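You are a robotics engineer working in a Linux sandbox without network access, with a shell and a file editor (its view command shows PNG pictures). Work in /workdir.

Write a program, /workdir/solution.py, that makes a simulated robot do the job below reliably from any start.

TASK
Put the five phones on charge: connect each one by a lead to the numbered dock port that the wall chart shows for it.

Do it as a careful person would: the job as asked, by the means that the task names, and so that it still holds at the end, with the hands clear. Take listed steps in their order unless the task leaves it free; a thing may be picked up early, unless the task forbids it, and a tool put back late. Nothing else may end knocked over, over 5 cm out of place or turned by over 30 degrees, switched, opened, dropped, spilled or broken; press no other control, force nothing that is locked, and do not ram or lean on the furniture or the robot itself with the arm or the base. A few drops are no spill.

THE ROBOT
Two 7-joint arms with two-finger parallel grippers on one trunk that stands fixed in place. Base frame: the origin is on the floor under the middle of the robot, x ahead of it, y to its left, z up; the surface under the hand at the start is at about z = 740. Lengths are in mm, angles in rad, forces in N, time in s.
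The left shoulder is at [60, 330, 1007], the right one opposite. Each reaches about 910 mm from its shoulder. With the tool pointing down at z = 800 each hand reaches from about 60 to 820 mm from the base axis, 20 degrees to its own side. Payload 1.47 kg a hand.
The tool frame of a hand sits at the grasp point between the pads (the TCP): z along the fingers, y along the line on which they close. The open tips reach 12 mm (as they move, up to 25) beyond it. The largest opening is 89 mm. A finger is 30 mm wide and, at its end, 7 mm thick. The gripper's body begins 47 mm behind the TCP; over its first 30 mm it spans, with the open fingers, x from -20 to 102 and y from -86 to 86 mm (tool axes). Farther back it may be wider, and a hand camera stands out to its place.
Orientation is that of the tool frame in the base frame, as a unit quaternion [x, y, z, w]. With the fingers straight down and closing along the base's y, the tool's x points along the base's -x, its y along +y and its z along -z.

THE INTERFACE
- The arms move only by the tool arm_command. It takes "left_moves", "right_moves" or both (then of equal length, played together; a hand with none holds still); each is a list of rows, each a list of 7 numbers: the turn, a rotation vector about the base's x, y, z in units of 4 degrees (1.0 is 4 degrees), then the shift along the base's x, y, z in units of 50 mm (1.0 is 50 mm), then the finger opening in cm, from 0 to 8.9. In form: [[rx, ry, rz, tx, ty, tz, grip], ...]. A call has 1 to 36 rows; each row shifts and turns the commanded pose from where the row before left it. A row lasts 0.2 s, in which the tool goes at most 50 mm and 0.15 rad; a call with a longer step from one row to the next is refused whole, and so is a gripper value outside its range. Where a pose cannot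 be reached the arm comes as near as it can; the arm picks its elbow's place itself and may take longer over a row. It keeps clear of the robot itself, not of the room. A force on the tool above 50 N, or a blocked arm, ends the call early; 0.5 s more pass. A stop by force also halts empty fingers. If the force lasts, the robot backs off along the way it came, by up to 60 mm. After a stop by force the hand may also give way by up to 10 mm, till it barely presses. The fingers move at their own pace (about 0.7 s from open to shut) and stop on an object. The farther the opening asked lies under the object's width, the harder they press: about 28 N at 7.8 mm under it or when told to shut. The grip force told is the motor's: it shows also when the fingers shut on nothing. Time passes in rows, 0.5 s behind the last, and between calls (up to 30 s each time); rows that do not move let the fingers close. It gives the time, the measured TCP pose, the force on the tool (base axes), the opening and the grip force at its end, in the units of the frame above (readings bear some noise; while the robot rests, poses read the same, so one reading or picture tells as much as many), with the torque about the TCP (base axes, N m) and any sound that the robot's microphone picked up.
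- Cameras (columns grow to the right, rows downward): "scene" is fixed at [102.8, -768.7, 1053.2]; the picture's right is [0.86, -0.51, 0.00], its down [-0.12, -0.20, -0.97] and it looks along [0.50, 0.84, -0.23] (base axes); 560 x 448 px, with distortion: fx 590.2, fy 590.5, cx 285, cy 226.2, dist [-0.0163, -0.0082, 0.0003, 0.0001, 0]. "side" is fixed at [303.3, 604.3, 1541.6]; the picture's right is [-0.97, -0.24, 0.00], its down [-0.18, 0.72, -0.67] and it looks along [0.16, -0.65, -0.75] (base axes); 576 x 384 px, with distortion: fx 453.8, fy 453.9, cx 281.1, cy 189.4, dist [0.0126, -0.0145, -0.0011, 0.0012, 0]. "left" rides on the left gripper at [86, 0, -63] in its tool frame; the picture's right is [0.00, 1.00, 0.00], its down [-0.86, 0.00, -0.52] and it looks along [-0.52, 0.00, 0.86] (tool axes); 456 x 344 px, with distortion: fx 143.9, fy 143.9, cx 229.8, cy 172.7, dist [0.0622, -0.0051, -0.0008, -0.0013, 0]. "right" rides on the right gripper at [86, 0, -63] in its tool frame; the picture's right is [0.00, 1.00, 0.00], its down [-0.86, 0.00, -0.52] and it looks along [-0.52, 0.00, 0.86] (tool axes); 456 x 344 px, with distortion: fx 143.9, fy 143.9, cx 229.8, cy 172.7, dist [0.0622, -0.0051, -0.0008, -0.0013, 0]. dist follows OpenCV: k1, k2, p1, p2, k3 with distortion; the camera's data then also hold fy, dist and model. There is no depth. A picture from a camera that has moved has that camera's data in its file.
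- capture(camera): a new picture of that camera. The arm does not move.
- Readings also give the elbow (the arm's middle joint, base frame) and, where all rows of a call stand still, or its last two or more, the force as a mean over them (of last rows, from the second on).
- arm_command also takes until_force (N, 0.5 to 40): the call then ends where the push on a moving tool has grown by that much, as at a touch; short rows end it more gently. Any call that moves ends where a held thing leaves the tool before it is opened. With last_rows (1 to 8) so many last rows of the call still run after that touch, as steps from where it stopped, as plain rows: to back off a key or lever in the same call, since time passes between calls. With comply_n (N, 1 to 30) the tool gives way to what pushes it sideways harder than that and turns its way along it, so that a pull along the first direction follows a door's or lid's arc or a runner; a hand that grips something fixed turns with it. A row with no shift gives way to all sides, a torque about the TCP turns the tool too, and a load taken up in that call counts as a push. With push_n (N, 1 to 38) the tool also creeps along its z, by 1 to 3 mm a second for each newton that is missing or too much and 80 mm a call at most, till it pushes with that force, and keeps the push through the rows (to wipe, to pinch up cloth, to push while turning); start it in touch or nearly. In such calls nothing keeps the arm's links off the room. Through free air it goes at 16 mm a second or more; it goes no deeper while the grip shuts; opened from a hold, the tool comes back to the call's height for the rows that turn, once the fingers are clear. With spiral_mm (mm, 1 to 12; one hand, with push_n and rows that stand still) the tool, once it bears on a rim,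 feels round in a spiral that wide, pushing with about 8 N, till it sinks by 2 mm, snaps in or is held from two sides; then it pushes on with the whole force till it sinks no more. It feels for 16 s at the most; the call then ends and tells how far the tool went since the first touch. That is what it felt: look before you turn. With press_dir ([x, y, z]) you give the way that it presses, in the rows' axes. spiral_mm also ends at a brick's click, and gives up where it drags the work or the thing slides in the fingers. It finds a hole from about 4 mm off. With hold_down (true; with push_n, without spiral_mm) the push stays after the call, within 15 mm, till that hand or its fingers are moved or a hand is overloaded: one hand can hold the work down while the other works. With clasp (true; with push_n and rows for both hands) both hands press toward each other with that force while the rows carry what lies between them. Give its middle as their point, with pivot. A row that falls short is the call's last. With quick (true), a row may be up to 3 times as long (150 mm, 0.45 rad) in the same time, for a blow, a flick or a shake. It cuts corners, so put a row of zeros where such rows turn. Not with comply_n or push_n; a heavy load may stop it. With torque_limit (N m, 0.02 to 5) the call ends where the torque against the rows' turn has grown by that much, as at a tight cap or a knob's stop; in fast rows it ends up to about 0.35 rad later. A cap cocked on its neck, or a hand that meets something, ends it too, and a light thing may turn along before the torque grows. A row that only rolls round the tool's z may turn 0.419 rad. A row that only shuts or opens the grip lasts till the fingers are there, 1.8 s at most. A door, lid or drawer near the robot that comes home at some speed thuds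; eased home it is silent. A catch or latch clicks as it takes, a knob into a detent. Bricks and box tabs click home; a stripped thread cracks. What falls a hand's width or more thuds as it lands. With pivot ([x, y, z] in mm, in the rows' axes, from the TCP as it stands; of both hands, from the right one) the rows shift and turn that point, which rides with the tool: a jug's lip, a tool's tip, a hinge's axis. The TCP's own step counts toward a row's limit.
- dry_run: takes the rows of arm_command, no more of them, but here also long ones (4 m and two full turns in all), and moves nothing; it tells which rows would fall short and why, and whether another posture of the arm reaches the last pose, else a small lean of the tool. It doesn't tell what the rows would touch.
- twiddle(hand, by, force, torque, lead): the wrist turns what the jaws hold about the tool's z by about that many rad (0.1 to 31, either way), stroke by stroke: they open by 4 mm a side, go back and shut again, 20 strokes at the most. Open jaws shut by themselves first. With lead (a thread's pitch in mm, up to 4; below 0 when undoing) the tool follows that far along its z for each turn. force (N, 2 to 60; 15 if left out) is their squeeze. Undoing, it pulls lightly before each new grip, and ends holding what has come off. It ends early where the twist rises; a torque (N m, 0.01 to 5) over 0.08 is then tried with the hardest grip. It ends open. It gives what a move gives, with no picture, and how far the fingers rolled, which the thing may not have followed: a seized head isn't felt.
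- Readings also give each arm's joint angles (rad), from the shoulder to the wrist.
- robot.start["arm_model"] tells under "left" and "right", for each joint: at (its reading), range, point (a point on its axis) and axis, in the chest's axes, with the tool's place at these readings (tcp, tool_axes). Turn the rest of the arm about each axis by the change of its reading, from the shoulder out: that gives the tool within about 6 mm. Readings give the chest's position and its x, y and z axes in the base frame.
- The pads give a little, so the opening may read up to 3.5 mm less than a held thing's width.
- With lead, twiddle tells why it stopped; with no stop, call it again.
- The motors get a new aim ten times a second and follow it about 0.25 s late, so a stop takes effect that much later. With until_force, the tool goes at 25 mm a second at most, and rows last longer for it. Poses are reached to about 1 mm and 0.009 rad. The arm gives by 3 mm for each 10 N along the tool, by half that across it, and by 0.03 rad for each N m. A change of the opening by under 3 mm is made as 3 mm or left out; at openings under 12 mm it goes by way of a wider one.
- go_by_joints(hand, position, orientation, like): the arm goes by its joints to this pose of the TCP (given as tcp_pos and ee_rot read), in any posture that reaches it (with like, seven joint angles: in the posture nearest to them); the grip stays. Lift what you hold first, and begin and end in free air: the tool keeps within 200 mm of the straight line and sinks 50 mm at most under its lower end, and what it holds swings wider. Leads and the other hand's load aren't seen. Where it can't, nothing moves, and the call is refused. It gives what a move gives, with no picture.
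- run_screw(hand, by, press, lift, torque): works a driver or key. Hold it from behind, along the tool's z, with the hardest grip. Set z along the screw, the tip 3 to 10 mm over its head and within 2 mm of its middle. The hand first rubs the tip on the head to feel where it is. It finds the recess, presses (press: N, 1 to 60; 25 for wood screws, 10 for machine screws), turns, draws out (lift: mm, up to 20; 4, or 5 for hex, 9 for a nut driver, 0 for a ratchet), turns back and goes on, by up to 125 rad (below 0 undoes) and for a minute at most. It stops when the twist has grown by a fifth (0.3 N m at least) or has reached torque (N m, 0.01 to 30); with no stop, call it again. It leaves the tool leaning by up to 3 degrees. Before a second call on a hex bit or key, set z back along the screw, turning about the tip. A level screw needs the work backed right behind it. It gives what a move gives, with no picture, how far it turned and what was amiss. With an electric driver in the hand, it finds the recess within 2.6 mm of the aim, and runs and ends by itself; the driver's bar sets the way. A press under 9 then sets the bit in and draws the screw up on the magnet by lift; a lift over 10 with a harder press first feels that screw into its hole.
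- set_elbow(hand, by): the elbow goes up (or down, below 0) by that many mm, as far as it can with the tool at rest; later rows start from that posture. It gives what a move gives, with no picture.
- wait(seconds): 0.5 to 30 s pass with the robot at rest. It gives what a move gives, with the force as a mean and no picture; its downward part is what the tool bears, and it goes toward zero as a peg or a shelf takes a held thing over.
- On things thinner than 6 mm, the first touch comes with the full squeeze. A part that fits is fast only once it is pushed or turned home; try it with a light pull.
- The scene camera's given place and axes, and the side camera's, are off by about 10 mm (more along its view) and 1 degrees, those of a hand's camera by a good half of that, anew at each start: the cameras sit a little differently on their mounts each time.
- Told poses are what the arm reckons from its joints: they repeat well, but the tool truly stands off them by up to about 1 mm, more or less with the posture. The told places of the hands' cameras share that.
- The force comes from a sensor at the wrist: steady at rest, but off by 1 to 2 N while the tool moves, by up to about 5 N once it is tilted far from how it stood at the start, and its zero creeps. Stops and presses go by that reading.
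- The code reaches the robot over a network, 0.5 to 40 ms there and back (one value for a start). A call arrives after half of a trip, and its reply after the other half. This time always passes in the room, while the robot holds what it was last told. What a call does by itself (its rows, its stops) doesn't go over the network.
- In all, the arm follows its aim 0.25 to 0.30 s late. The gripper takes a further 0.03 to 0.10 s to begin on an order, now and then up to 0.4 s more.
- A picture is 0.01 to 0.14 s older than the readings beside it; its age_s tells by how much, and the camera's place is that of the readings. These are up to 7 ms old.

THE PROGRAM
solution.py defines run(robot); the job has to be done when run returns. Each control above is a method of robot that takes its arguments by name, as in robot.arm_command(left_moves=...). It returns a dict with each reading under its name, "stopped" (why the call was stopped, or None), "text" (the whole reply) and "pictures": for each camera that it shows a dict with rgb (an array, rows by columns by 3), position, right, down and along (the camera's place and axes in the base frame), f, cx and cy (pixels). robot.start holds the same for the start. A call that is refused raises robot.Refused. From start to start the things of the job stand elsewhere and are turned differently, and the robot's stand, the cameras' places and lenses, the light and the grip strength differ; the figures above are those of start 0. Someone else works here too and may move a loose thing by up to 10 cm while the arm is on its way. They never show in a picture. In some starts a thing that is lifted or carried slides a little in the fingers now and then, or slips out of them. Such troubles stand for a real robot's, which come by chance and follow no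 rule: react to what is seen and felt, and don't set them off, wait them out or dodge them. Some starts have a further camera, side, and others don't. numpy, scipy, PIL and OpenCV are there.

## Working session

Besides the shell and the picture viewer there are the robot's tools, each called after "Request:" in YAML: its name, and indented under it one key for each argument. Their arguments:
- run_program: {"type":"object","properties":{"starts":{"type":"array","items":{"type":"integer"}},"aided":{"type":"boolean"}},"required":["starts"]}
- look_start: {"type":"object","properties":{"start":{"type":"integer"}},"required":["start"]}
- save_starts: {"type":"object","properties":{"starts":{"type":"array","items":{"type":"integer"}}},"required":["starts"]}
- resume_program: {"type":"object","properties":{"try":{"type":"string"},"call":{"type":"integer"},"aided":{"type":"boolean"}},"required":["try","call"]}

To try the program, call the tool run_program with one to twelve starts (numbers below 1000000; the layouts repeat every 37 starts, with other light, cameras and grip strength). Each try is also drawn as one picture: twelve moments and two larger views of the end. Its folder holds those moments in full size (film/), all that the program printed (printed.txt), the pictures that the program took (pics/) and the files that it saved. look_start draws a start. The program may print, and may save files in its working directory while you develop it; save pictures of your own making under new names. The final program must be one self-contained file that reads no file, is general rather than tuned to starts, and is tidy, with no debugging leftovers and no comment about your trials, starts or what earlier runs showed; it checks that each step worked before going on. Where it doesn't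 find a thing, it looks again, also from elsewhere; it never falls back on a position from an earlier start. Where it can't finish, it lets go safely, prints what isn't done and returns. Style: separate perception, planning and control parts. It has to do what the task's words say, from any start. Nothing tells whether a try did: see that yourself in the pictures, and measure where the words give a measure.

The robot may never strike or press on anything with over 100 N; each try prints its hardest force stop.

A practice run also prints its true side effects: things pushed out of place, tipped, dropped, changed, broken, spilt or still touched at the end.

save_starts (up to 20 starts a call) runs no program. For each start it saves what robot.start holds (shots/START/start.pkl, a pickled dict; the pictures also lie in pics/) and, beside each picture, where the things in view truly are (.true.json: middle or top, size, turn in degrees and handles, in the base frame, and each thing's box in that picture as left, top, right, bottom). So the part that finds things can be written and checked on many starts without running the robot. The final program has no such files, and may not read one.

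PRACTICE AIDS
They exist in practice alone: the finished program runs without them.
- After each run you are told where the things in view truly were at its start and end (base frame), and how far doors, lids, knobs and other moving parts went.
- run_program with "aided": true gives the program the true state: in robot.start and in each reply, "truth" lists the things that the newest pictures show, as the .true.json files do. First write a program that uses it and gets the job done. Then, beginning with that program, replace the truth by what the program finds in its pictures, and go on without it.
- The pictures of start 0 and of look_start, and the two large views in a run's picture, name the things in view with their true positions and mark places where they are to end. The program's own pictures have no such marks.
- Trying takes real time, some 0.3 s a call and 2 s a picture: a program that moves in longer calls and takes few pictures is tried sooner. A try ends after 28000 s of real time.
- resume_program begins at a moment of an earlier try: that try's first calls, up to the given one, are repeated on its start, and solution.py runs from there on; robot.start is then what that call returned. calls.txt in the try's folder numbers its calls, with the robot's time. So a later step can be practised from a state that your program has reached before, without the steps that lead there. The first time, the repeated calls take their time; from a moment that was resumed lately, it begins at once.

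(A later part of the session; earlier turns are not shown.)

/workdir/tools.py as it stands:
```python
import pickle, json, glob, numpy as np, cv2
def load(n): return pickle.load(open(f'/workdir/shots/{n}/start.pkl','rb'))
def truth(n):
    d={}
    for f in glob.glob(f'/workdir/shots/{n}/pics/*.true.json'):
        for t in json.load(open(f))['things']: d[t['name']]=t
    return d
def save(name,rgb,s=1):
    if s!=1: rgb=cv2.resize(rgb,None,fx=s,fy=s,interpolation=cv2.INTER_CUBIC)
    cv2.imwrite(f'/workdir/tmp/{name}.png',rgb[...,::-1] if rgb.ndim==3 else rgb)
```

View /workdir/tmp/m0.png

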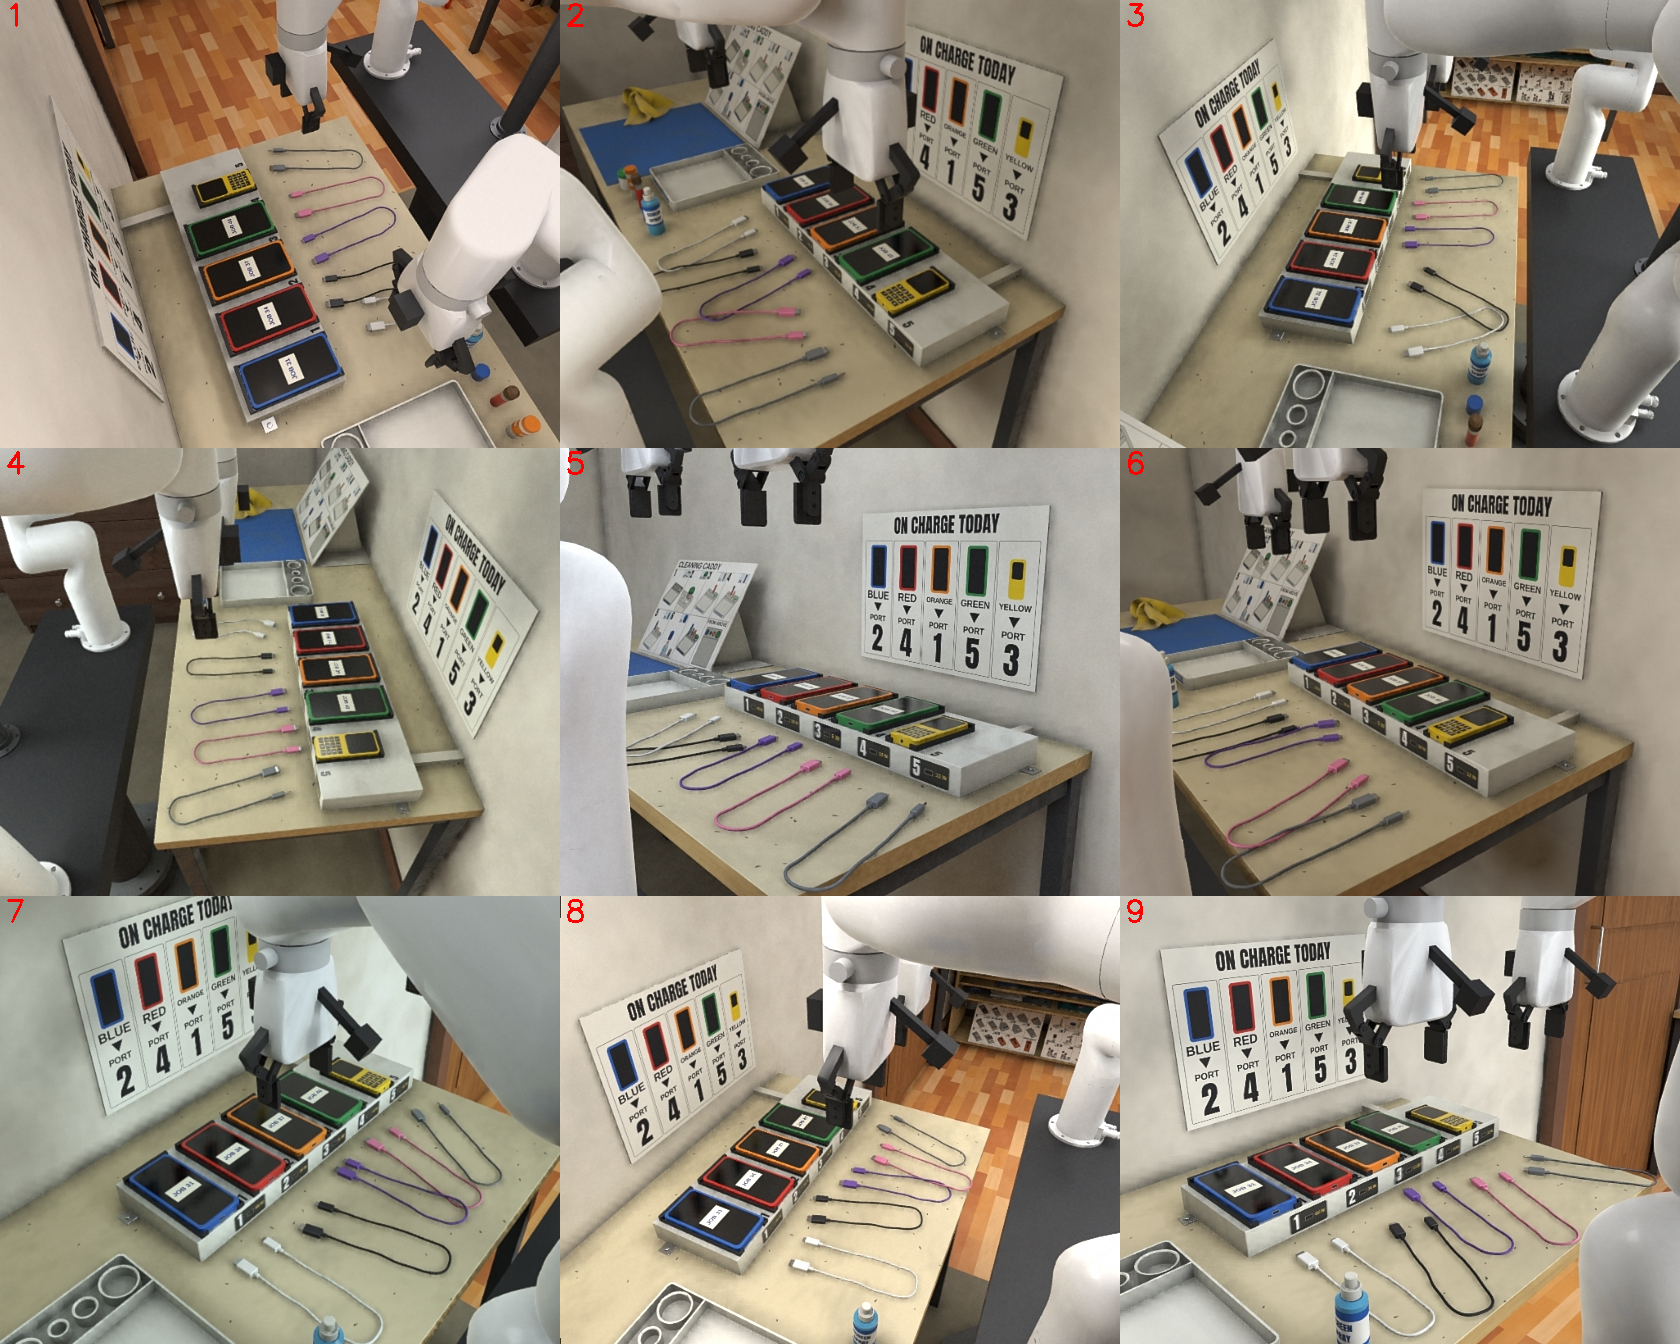

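View /workdir/tmp/m1.png

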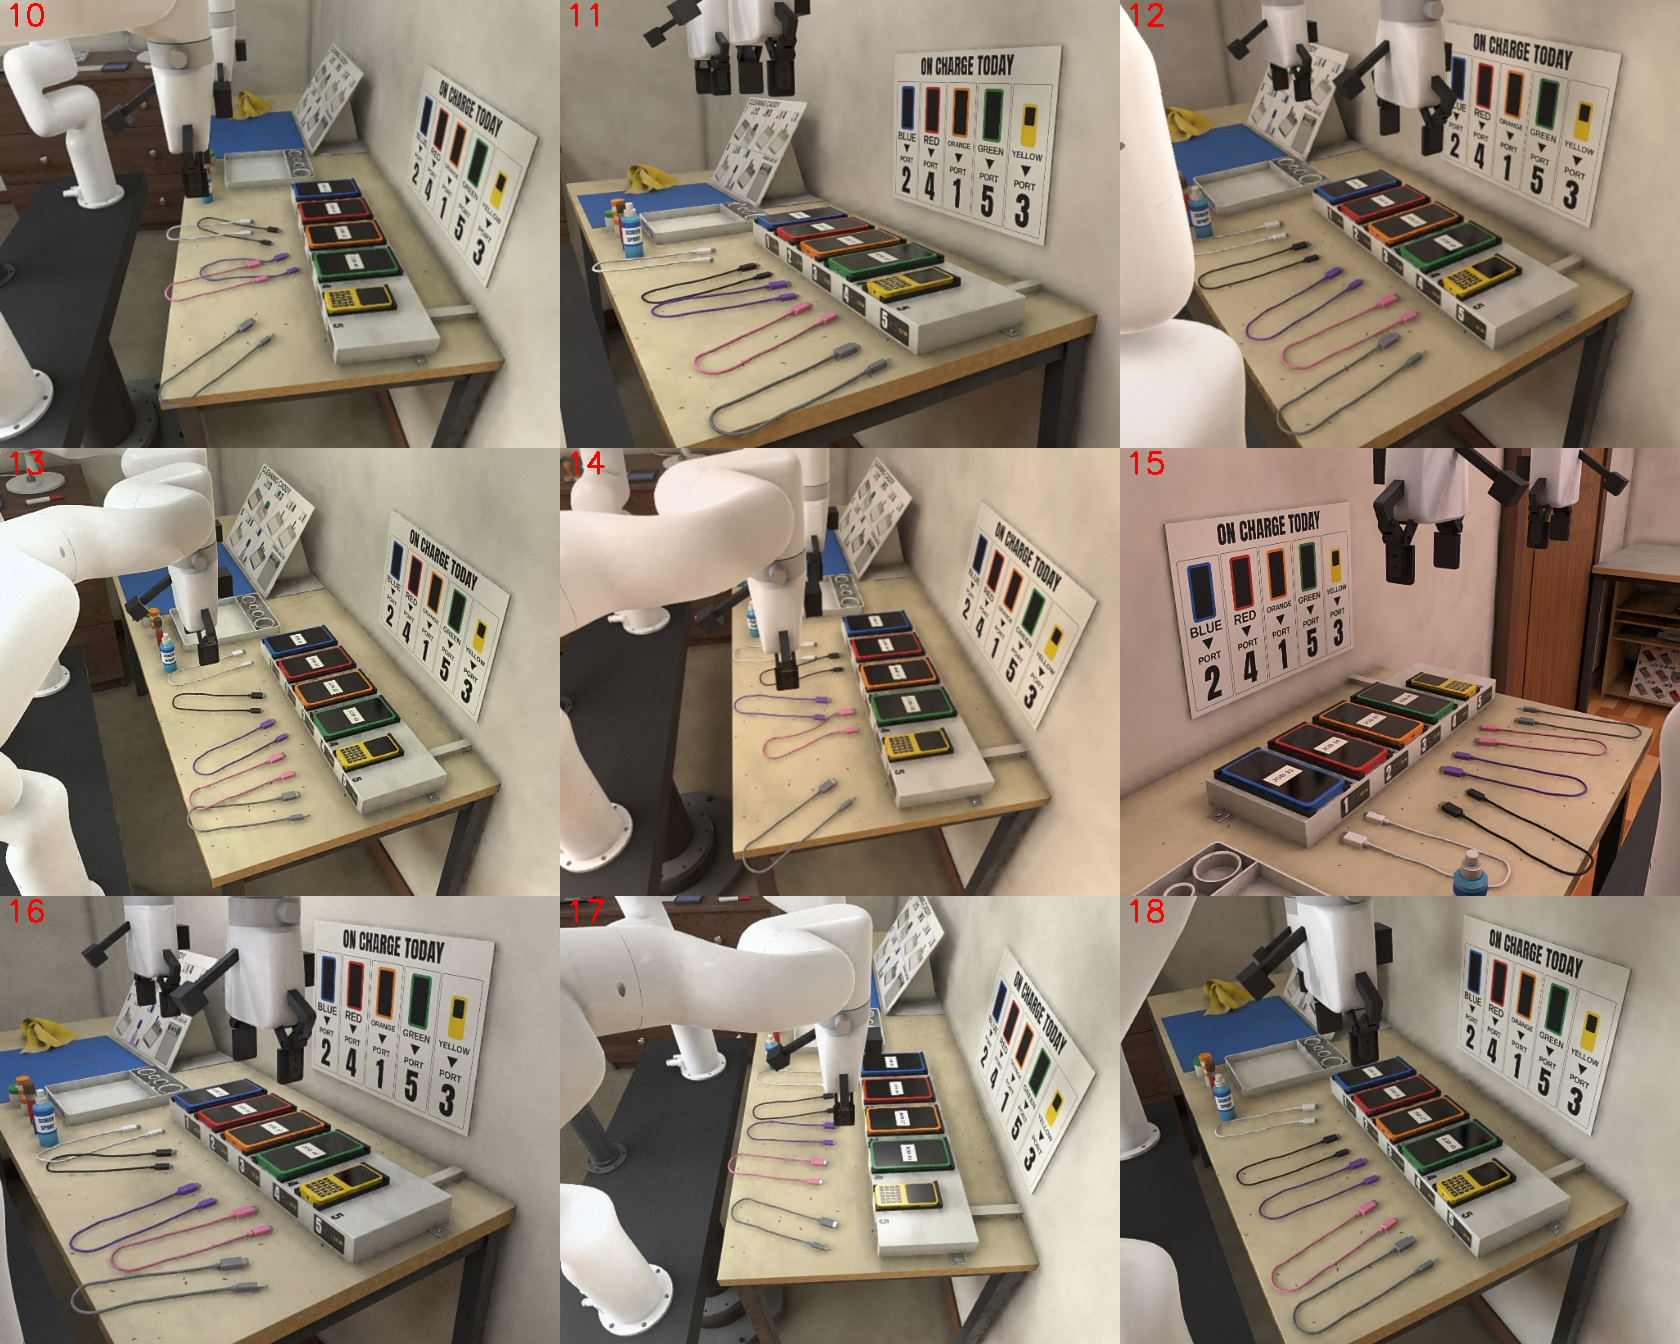

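View /workdir/tmp/m2.png

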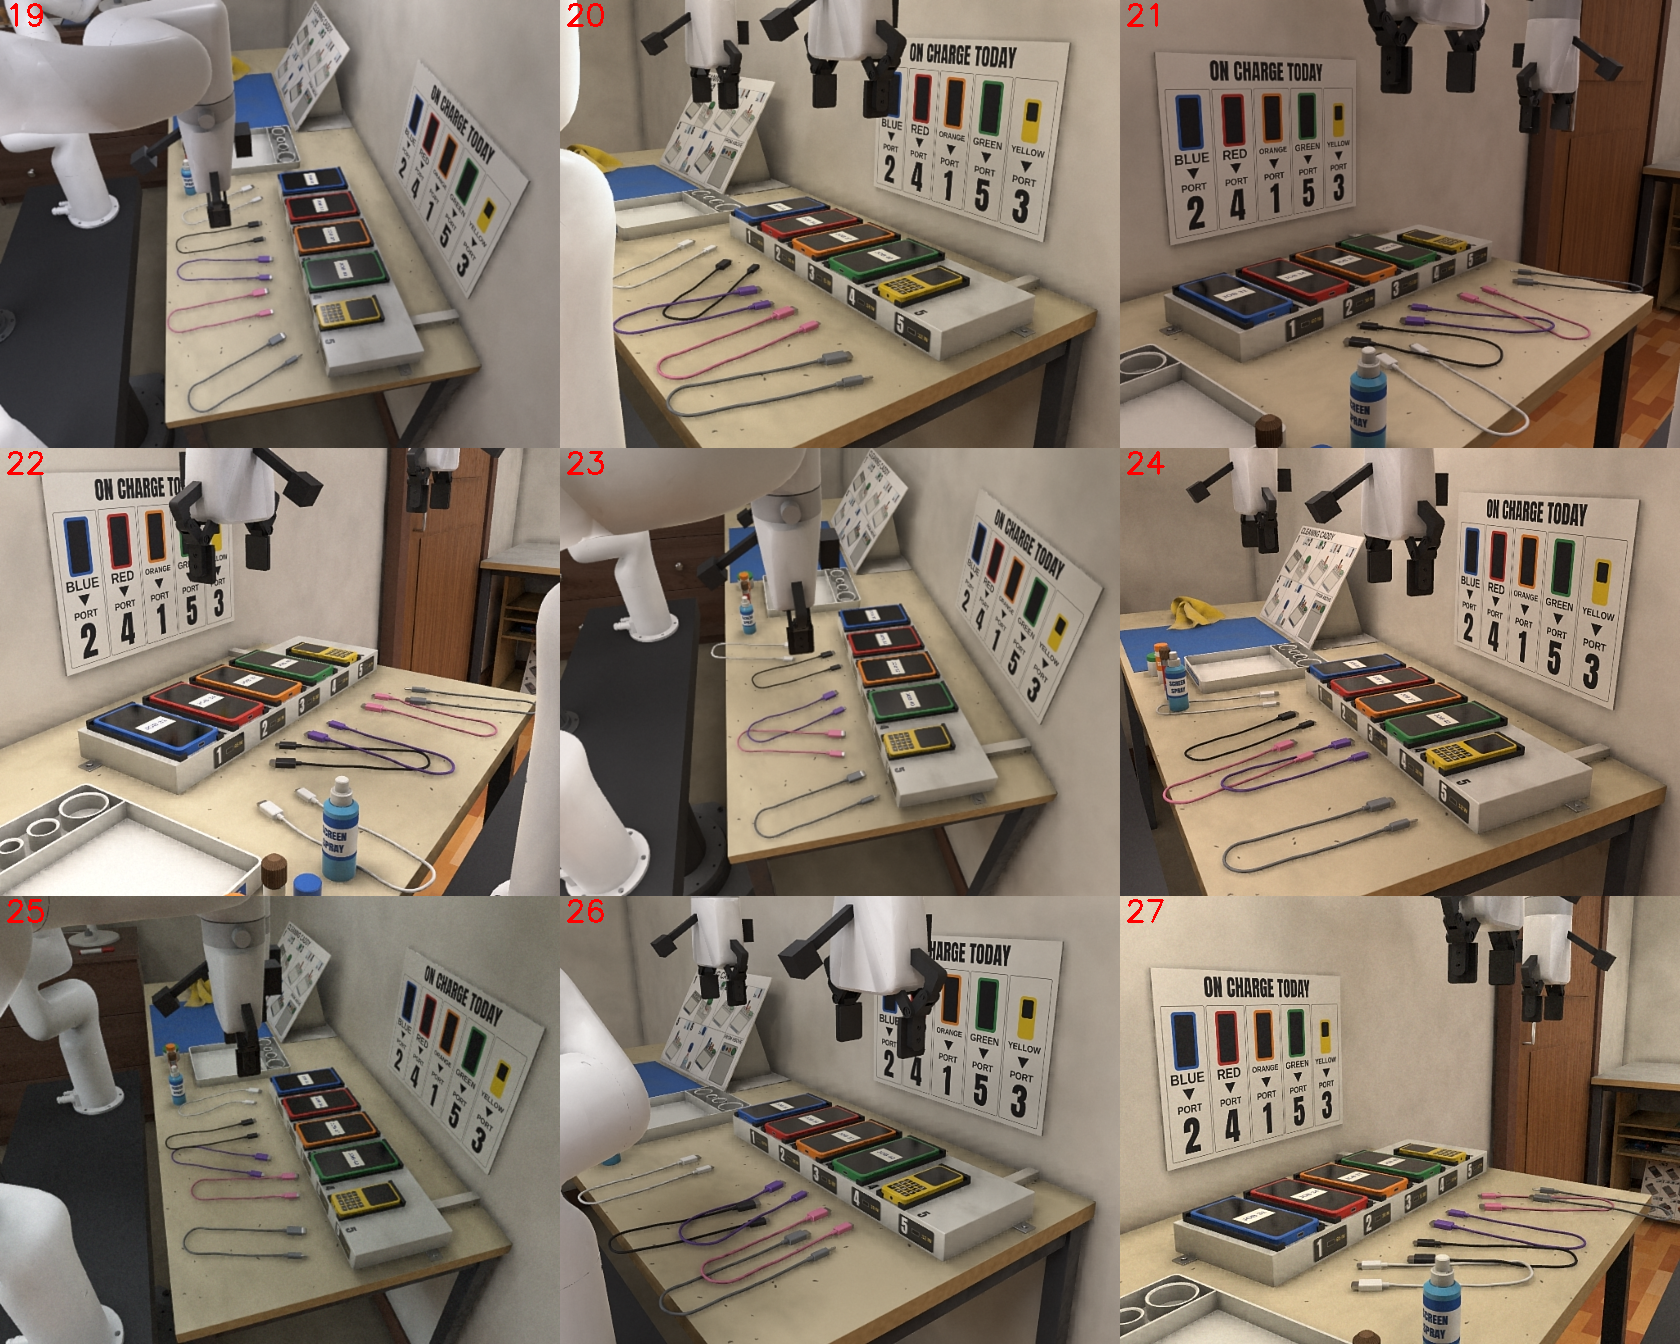

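View /workdir/tmp/m3.png

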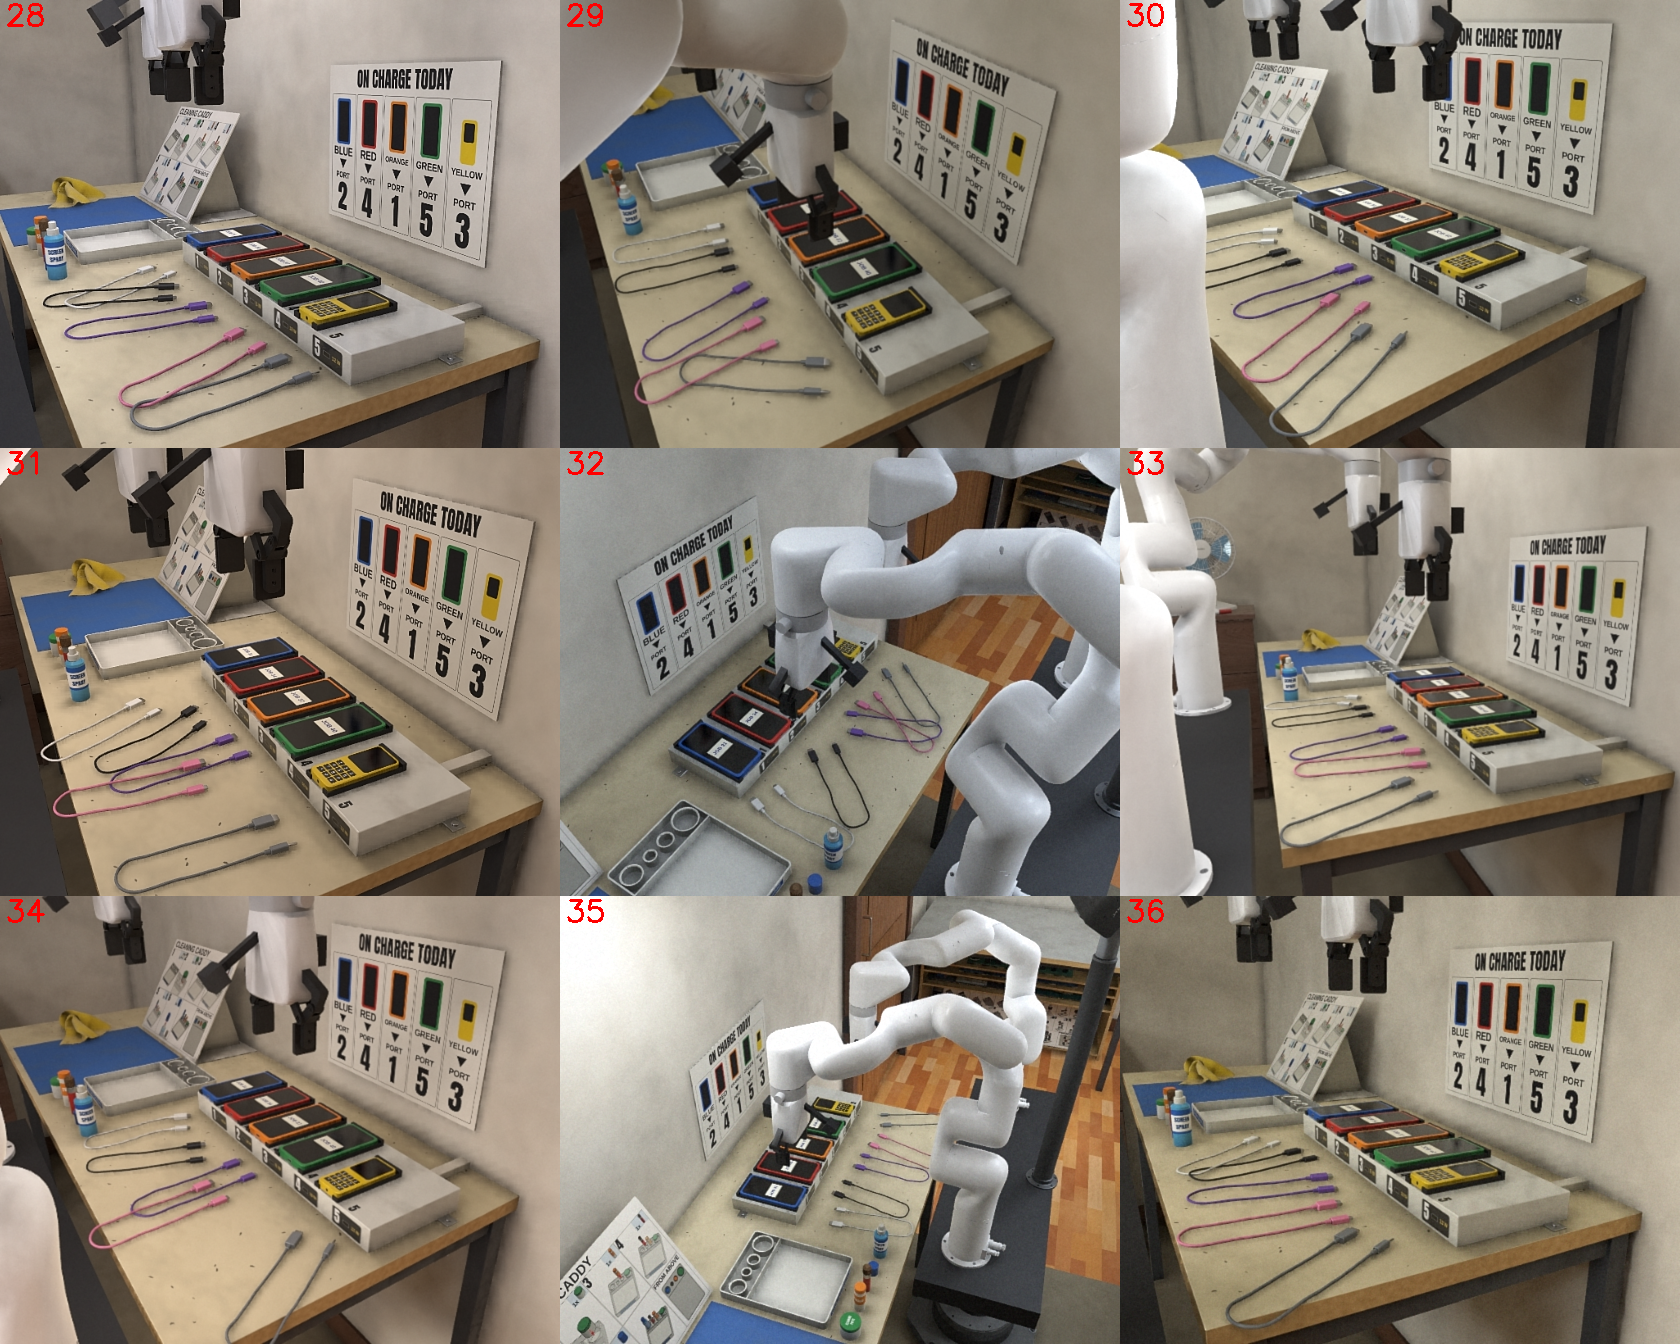

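```bash
cd /workdir; cat > explib.py <<'E'
import numpy as np, pickle, time, os
from scipy.spatial.transform import Rotation as Rot
DOWN=np.diag([-1.,1,-1])
def ori(yaw=0,tilt=0,roll=0):
    return Rot.from_euler('z',yaw,degrees=True).as_matrix()@Rot.from_euler('x',roll,degrees=True).as_matrix()@Rot.from_euler('y',-tilt,degrees=True).as_matrix()@DOWN
class X:
    def __init__(s,robot):
        s.r=robot; s.last=robot.start; s.grip={'left':8.9,'right':8.9}; s.n=0; s.log=[]
    def pose(s,h): return np.array(s.last[h+'_tcp_pos'],float),Rot.from_quat(s.last[h+'_ee_rot']).as_matrix()
    def show(s,h,tag=''):
        l=s.last; print(tag,'t',l['time_s'],l[h+'_tcp_pos'],l[h+'_ee_rot'],'F',l[h+'_contact_force'],'T',l[h+'_wrist_torque'],'w',l[h+'_width'],'g',l[h+'_grasp_force'],'stop',l['stopped'],'pics',list(l.get('pictures',{})))
    def rows(s,h,p,R=None,grip=None,step=40,still=0):
        p0,R0=s.pose(h)
        if grip is not None: s.grip[h]=grip/10
        rv=Rot.from_matrix(R@R0.T).as_rotvec() if R is not None else np.zeros(3)
        d=np.array(p,float)-p0
        n=max(1,int(np.ceil(max(np.linalg.norm(d)/step,np.linalg.norm(rv)/0.12))))
        return [list(map(float,[*(np.degrees(rv)/4/n),*(d/50/n),s.grip[h]]))]*n+[[0]*6+[s.grip[h]]]*still
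    def go(s,h,p,R=None,grip=None,step=40,still=0,**k):
        t=time.time()
        s.last=s.r.arm_command(**{h+'_moves':s.rows(h,p,R,grip,step,still)},**k)
        s.show(h,f'go {np.round(p,1)} ({time.time()-t:.1f}s)'); return s.last
    def rel(s,h,d,n=1,grip=None,still=0,rot=(0,0,0),**k):
        if grip is not None: s.grip[h]=grip/10
        t=time.time()
        rows=[[*map(float,np.array(rot)/4/n),*map(float,np.array(d)/50/n),s.grip[h]]]*n+[[0]*6+[s.grip[h]]]*still
        s.last=s.r.arm_command(**{h+'_moves':rows},**k)
        s.show(h,f'rel {np.round(d,1)} ({time.time()-t:.1f}s)'); return s.last
    def cap(s,c,tag):
        t=time.time()
        r=s.r.capture(camera=c)
        pickle.dump(r,open(f'cap_{tag}.pkl','wb'))
        print('cap',tag,round(time.time()-t,1),list(r['pictures']), r.get('time_s'))
        return r
E
cat > solution.py <<'E'
import sys; sys.path.insert(0,'/workdir')
from explib import *
def run(robot):
    print(os.getcwd(), os.listdir('.'))
    x=X(robot); h='right'
    print(robot.start.get('truth'))
    r=x.go(h,[440,-130,850],ori()); print(r.keys()); print(r['text'])
    r=x.cap(h,'a'); print(r.keys()); print(r['text'])
    x.go(h,[450,-115,790],ori()); x.cap(h,'b')
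    x.go(h,[470,-115,810],ori(0,25)); x.cap(h,'c')
    x.go(h,[520,-115,850],ori(0,20),grip=0); x.cap(h,'d')
    x.go(h,[520,-115,880],ori(0,50),grip=89); x.cap(h,'e')
    x.go(h,[540,40,1000],ori(0,50),grip=89); x.cap(h,'f')
    x.go(h,[450,-76,850],ori(0,0)); 
    x.go(h,[470,-76,780],ori(0,-20)); x.cap(h,'g')
    x.go(h,[450,-76,850],ori(0,0)); 
    x.go(h,[380,-20,800],ori(90,0)); x.cap(h,'h')
    x.go(h,[400,-76,900],ori(0,0)); 
E
```

```text
(no output)
```

Request:
run_program:
  starts: [0]
  aided: true

```text
start 0: the program ran to its end; ended at 22 s after 19 calls; force stops 0; side effects: none; picture: runs/003_start0/film.png
truly, at the start (base frame, mm): white charging lead middle [311.0, 241.0, 743.0]; wide white plug middle [423.0, 270.0, 744.0], turned -85.0 degrees; slim white plug middle [426.0, 218.0, 744.0], turned -97.0 degrees; black charging lead middle [311.0, 187.0, 743.0]; wide black plug middle [427.0, 170.0, 744.0], turned -106.0 degrees; slim black plug middle [407.0, 120.0, 744.0], turned -110.0 degrees; purple charging lead middle [302.0, 41.0, 742.0]; wide purple plug middle [419.0, 25.0, 744.0], turned -111.0 degrees; slim purple plug middle [399.0, -26.0, 744.0], turned -111.0 degrees; pink charging lead middle [334.0, -109.0, 742.0]; wide pink plug middle [447.0, -76.0, 744.0], turned -87.0 degrees; slim pink plug middle [450.0, -130.0, 744.0], turned -87.0 degrees; grey charging lead middle [267.0, -177.0, 742.0]; wide grey plug middle [383.0, -153.0, 744.0], turned -91.0 degrees; round grey plug middle [385.0, -207.0, 744.0], turned -91.0 degrees; yellow cased phone middle [560.0, -167.0, 789.0], turned -90.0 degrees
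truly, at the end (base frame, mm): white charging lead middle [311.0, 241.0, 743.0]; wide white plug middle [423.0, 270.0, 744.0], turned -85.0 degrees; slim white plug middle [426.0, 218.0, 744.0], turned -97.0 degrees; black charging lead middle [311.0, 187.0, 743.0]; wide black plug middle [427.0, 170.0, 744.0], turned -106.0 degrees; slim black plug middle [407.0, 120.0, 744.0], turned -110.0 degrees; purple charging lead middle [302.0, 41.0, 742.0]; wide purple plug middle [419.0, 25.0, 744.0], turned -111.0 degrees; slim purple plug middle [399.0, -26.0, 744.0], turned -111.0 degrees; pink charging lead middle [334.0, -109.0, 742.0]; wide pink plug middle [447.0, -76.0, 744.0], turned -87.0 degrees; slim pink plug middle [450.0, -130.0, 744.0], turned -87.0 degrees; grey charging lead middle [267.0, -177.0, 742.0]; wide grey plug middle [383.0, -153.0, 744.0], turned -91.0 degrees; round grey plug middle [385.0, -207.0, 744.0], turned -91.0 degrees; green cased phone middle [582.0, -63.0, 789.0], turned -90.0 degrees
act_force: [-0.1, -0.1, 0.2]
left_wrist_torque: [0.01, -0.01, 0.0]
left_width: 88.8
left_grasp_force: 0.0
left_joint angles: [1.075, -0.48, -0.41, 2.11, -0.183, 1.477, -2.417]
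left_elbow: [34.0, 421.0, 1288.9]
right_tcp_pos: [440.2, -130.6, 850.4]
right_ee_rot: [0.0, 1.0, 0.0, 0.0]
right_contact_force: [0.1, 0.2, 0.0]
right_wrist_torque: [-0.03, 0.02, 0.0]
right_width: 88.8
right_grasp_force: 0.0
right_joint angles: [1.466, 0.079, -0.986, 2.356, 0.096, 0.745, -2.73]
right_elbow: [109.1, -283.2, 1297.0]
right joints allow a turn about the tool's z of: [6.283, -0.349]
chest position: [-0.3, 0.1, 1006.8]
chest axes: [[1.0, 0.0, 0.0], [0.0, 1.0, 0.0], [0.0, 0.0, 1.0]]
cap a 0.4 ['right'] None
dict_keys(['stopped', 'text', 'taken', 'truth', 'pictures'])
taken
go [ 450 -115  790] (0.7s) t 2.8 [450.0, -114.7, 789.2] [0.0, 1.0, -0.001, -0.001] F [-0.3, 0.2, -0.1] T [-0.02, -0.05, 0.01] w 88.8 g 0.1 stop None pics []
cap b 0.4 ['right'] None
go [ 470 -115  810] (0.9s) t 4.2 [470.4, -115.3, 810.1] [0.001, 0.976, 0.002, 0.217] F [-0.1, -0.1, -0.2] T [0.01, -0.04, 0.0] w 88.8 g 0.0 stop None pics []
cap c 0.4 ['right'] None
go [ 520 -115  850] (0.6s) t 5.2 [518.8, -114.0, 850.7] [-0.001, 0.985, -0.002, 0.172] F [-0.1, 0.6, -0.7] T [-0.07, -0.06, -0.02] w 0.0 g 22.1 stop None pics []
cap d 0.5 ['right'] None
go [ 520 -115  880] (0.9s) t 6.8 [519.9, -116.0, 880.0] [-0.001, 0.906, 0.004, 0.424] F [-0.5, 0.1, -0.6] T [-0.01, -0.12, -0.03] w 88.8 g 0.0 stop None pics []
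cap e 0.5 ['right'] None
go [ 540   40 1000] (1.0s) t 8.4 [538.1, 24.8, 987.8] [0.0, 0.906, 0.0, 0.423] F [-0.4, 0.3, -0.4] T [-0.02, -0.1, -0.03] w 88.8 g 0.1 stop None pics []
cap f 0.4 ['right'] None
go [450 -76 850] (1.2s) t 10.6 [450.4, -75.7, 850.0] [-0.002, 1.0, -0.002, 0.0] F [-0.2, 0.4, -0.1] T [-0.05, -0.02, 0.01] w 88.8 g 0.0 stop None pics []
go [470 -76 780] (0.9s) t 11.9 [469.8, -77.1, 780.1] [0.001, 0.985, -0.002, -0.174] F [-0.1, 0.2, -0.3] T [-0.04, 0.0, 0.02] w 88.8 g 0.0 stop None pics []
cap g 0.3 ['right'] None
go [450 -76 850] (0.8s) t 13.2 [449.6, -75.3, 850.4] [0.001, 1.0, 0.003, 0.002] F [-0.4, 0.1, -0.4] T [-0.03, -0.07, 0.0] w 88.8 g 0.1 stop None pics []
go [380 -20 800] (2.4s) t 17.6 [379.0, -20.6, 799.8] [0.708, -0.706, 0.002, 0.001] F [0.3, -0.1, -0.2] T [0.02, 0.04, 0.0] w 88.8 g 0.1 stop None pics []
cap h 0.5 ['right'] None
go [400 -76 900] (2.3s) t 21.8 [401.3, -76.5, 900.3] [-0.002, 1.0, 0.0, 0.001] F [-0.1, 0.2, -0.1] T [-0.03, -0.02, 0.0] w 88.8 g 0.1 stop None pics []
```

```bash
cd /workdir; ls -R runs | head -70; cat runs/003_start0/calls.txt; head -c 300 runs/003_start0/printed.txt; echo; sed -n 3,12p runs/003_start0/printed.txt | cut -c1-400; ls
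```

```text
runs:
003_start0

runs/003_start0:
calls.txt
cap_a.pkl
cap_b.pkl
cap_c.pkl
cap_d.pkl
cap_e.pkl
cap_f.pkl
cap_g.pkl
cap_h.pkl
film
film.png
pics
printed.txt
solution.py

runs/003_start0/film:
00_0s.png
01_0s.png
02_5s.png
03_5s.png
04_5s.png
05_11s.png
06_11s.png
07_18s.png
08_18s.png
09_18s.png
10_22s.png
11_22s.png

runs/003_start0/pics:
000_left.json
000_left.png
000_right.json
000_right.png
000_scene.json
000_scene.png
000_side.json
000_side.png
002_right.json
002_right.png
004_right.json
004_right.png
006_right.json
006_right.png
009_right.json
009_right.png
011_right.json
011_right.png
013_right.json
013_right.png
017_right.json
017_right.png
021_right.json
021_right.png
1 1.8 s arm_command
2 1.8 s capture
3 2.8 s arm_command
4 2.8 s capture
5 4.2 s arm_command
6 4.2 s capture
7 5.2 s arm_command
8 5.2 s capture
9 6.8 s arm_command
10 6.8 s capture
11 8.4 s arm_command
12 8.4 s capture
13 10.6 s arm_command
14 11.9 s arm_command
15 11.9 s capture
16 13.2 s arm_command
17 17.6 s arm_command
18 17.6 s capture
19 21.8 s arm_command
/workdir/runs/003_start0 ['.link', 'solution.py', 'printed.txt', 'pics']
[{'name': 'white charging lead', 'centre': [311.0, 241.0, 743.0], 'corners': [[235.0, 258.0, 742.0], [238.0, 217.0, 742.0], [408.0, 221.0, 744.0], [402.0, 269.0, 744.0]], 'top_z': 745.0}, {'name': 'wide white plug', 'centre': [
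go [ 440 -130  850] (1.1s) t 1.8 [440.2, -130.6, 850.4] [0.0, 1.0, 0.0, 0.0] F [0.1, 0.2, 0.0] T [-0.03, 0.02, 0.0] w 88.8 g 0.0 stop None pics []
dict_keys(['stopped', 'text', 'time_s', 'left_tcp_pos', 'left_ee_rot', 'left_contact_force', 'left_wrist_torque', 'left_width', 'left_grasp_force', 'left_joint angles', 'left_elbow', 'right_tcp_pos', 'right_ee_rot', 'right_contact_force', 'right_wrist_torque', 'right_width', 'right_grasp_force', 'right_joint angles', 'right_elbow', "right joints allow a turn about the tool's z of", 'chest position
time_s: 1.8
left_tcp_pos: [361.5, 150.5, 1086.6]
left_ee_rot: [0.0, 1.0, -0.001, 0.0]
left_contact_force: [-0.1, -0.1, 0.2]
left_wrist_torque: [0.01, -0.01, 0.0]
left_width: 88.8
left_grasp_force: 0.0
left_joint angles: [1.075, -0.48, -0.41, 2.11, -0.183, 1.477, -2.417]
__pycache__
explib.py
pics
runs
shots
solution.py
start0
tmp
tools.py
```

```bash
cd /workdir; cat >> tools.py <<'E'
def cap(run,tag):
    d=glob.glob(f'/workdir/runs/{run:03d}_*')[0] if isinstance(run,int) else run
    r=pickle.load(open(f'{d}/cap_{tag}.pkl','rb')); return list(r['pictures'].values())[0]
def grid(ims,cols):
    h=max(i.shape[0] for i in ims); w=max(i.shape[1] for i in ims)
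    ims=[np.pad(i if i.ndim==3 else np.dstack([i]*3),((0,h-i.shape[0]),(0,w-i.shape[1]),(0,0))) for i in ims]
    while len(ims)%cols: ims.append(np.zeros_like(ims[0]))
    return np.vstack([np.hstack(ims[i:i+cols]) for i in range(0,len(ims),cols)])
E
python3 -c "
from tools import *
save('a',grid([cap(3,t)['rgb'][::-1,::-1] for t in 'bcde'],2),2)
save('b',grid([cap(3,t)['rgb'][::-1,::-1] for t in 'afgh'],2),2)
"
```

```text
(no output)
```

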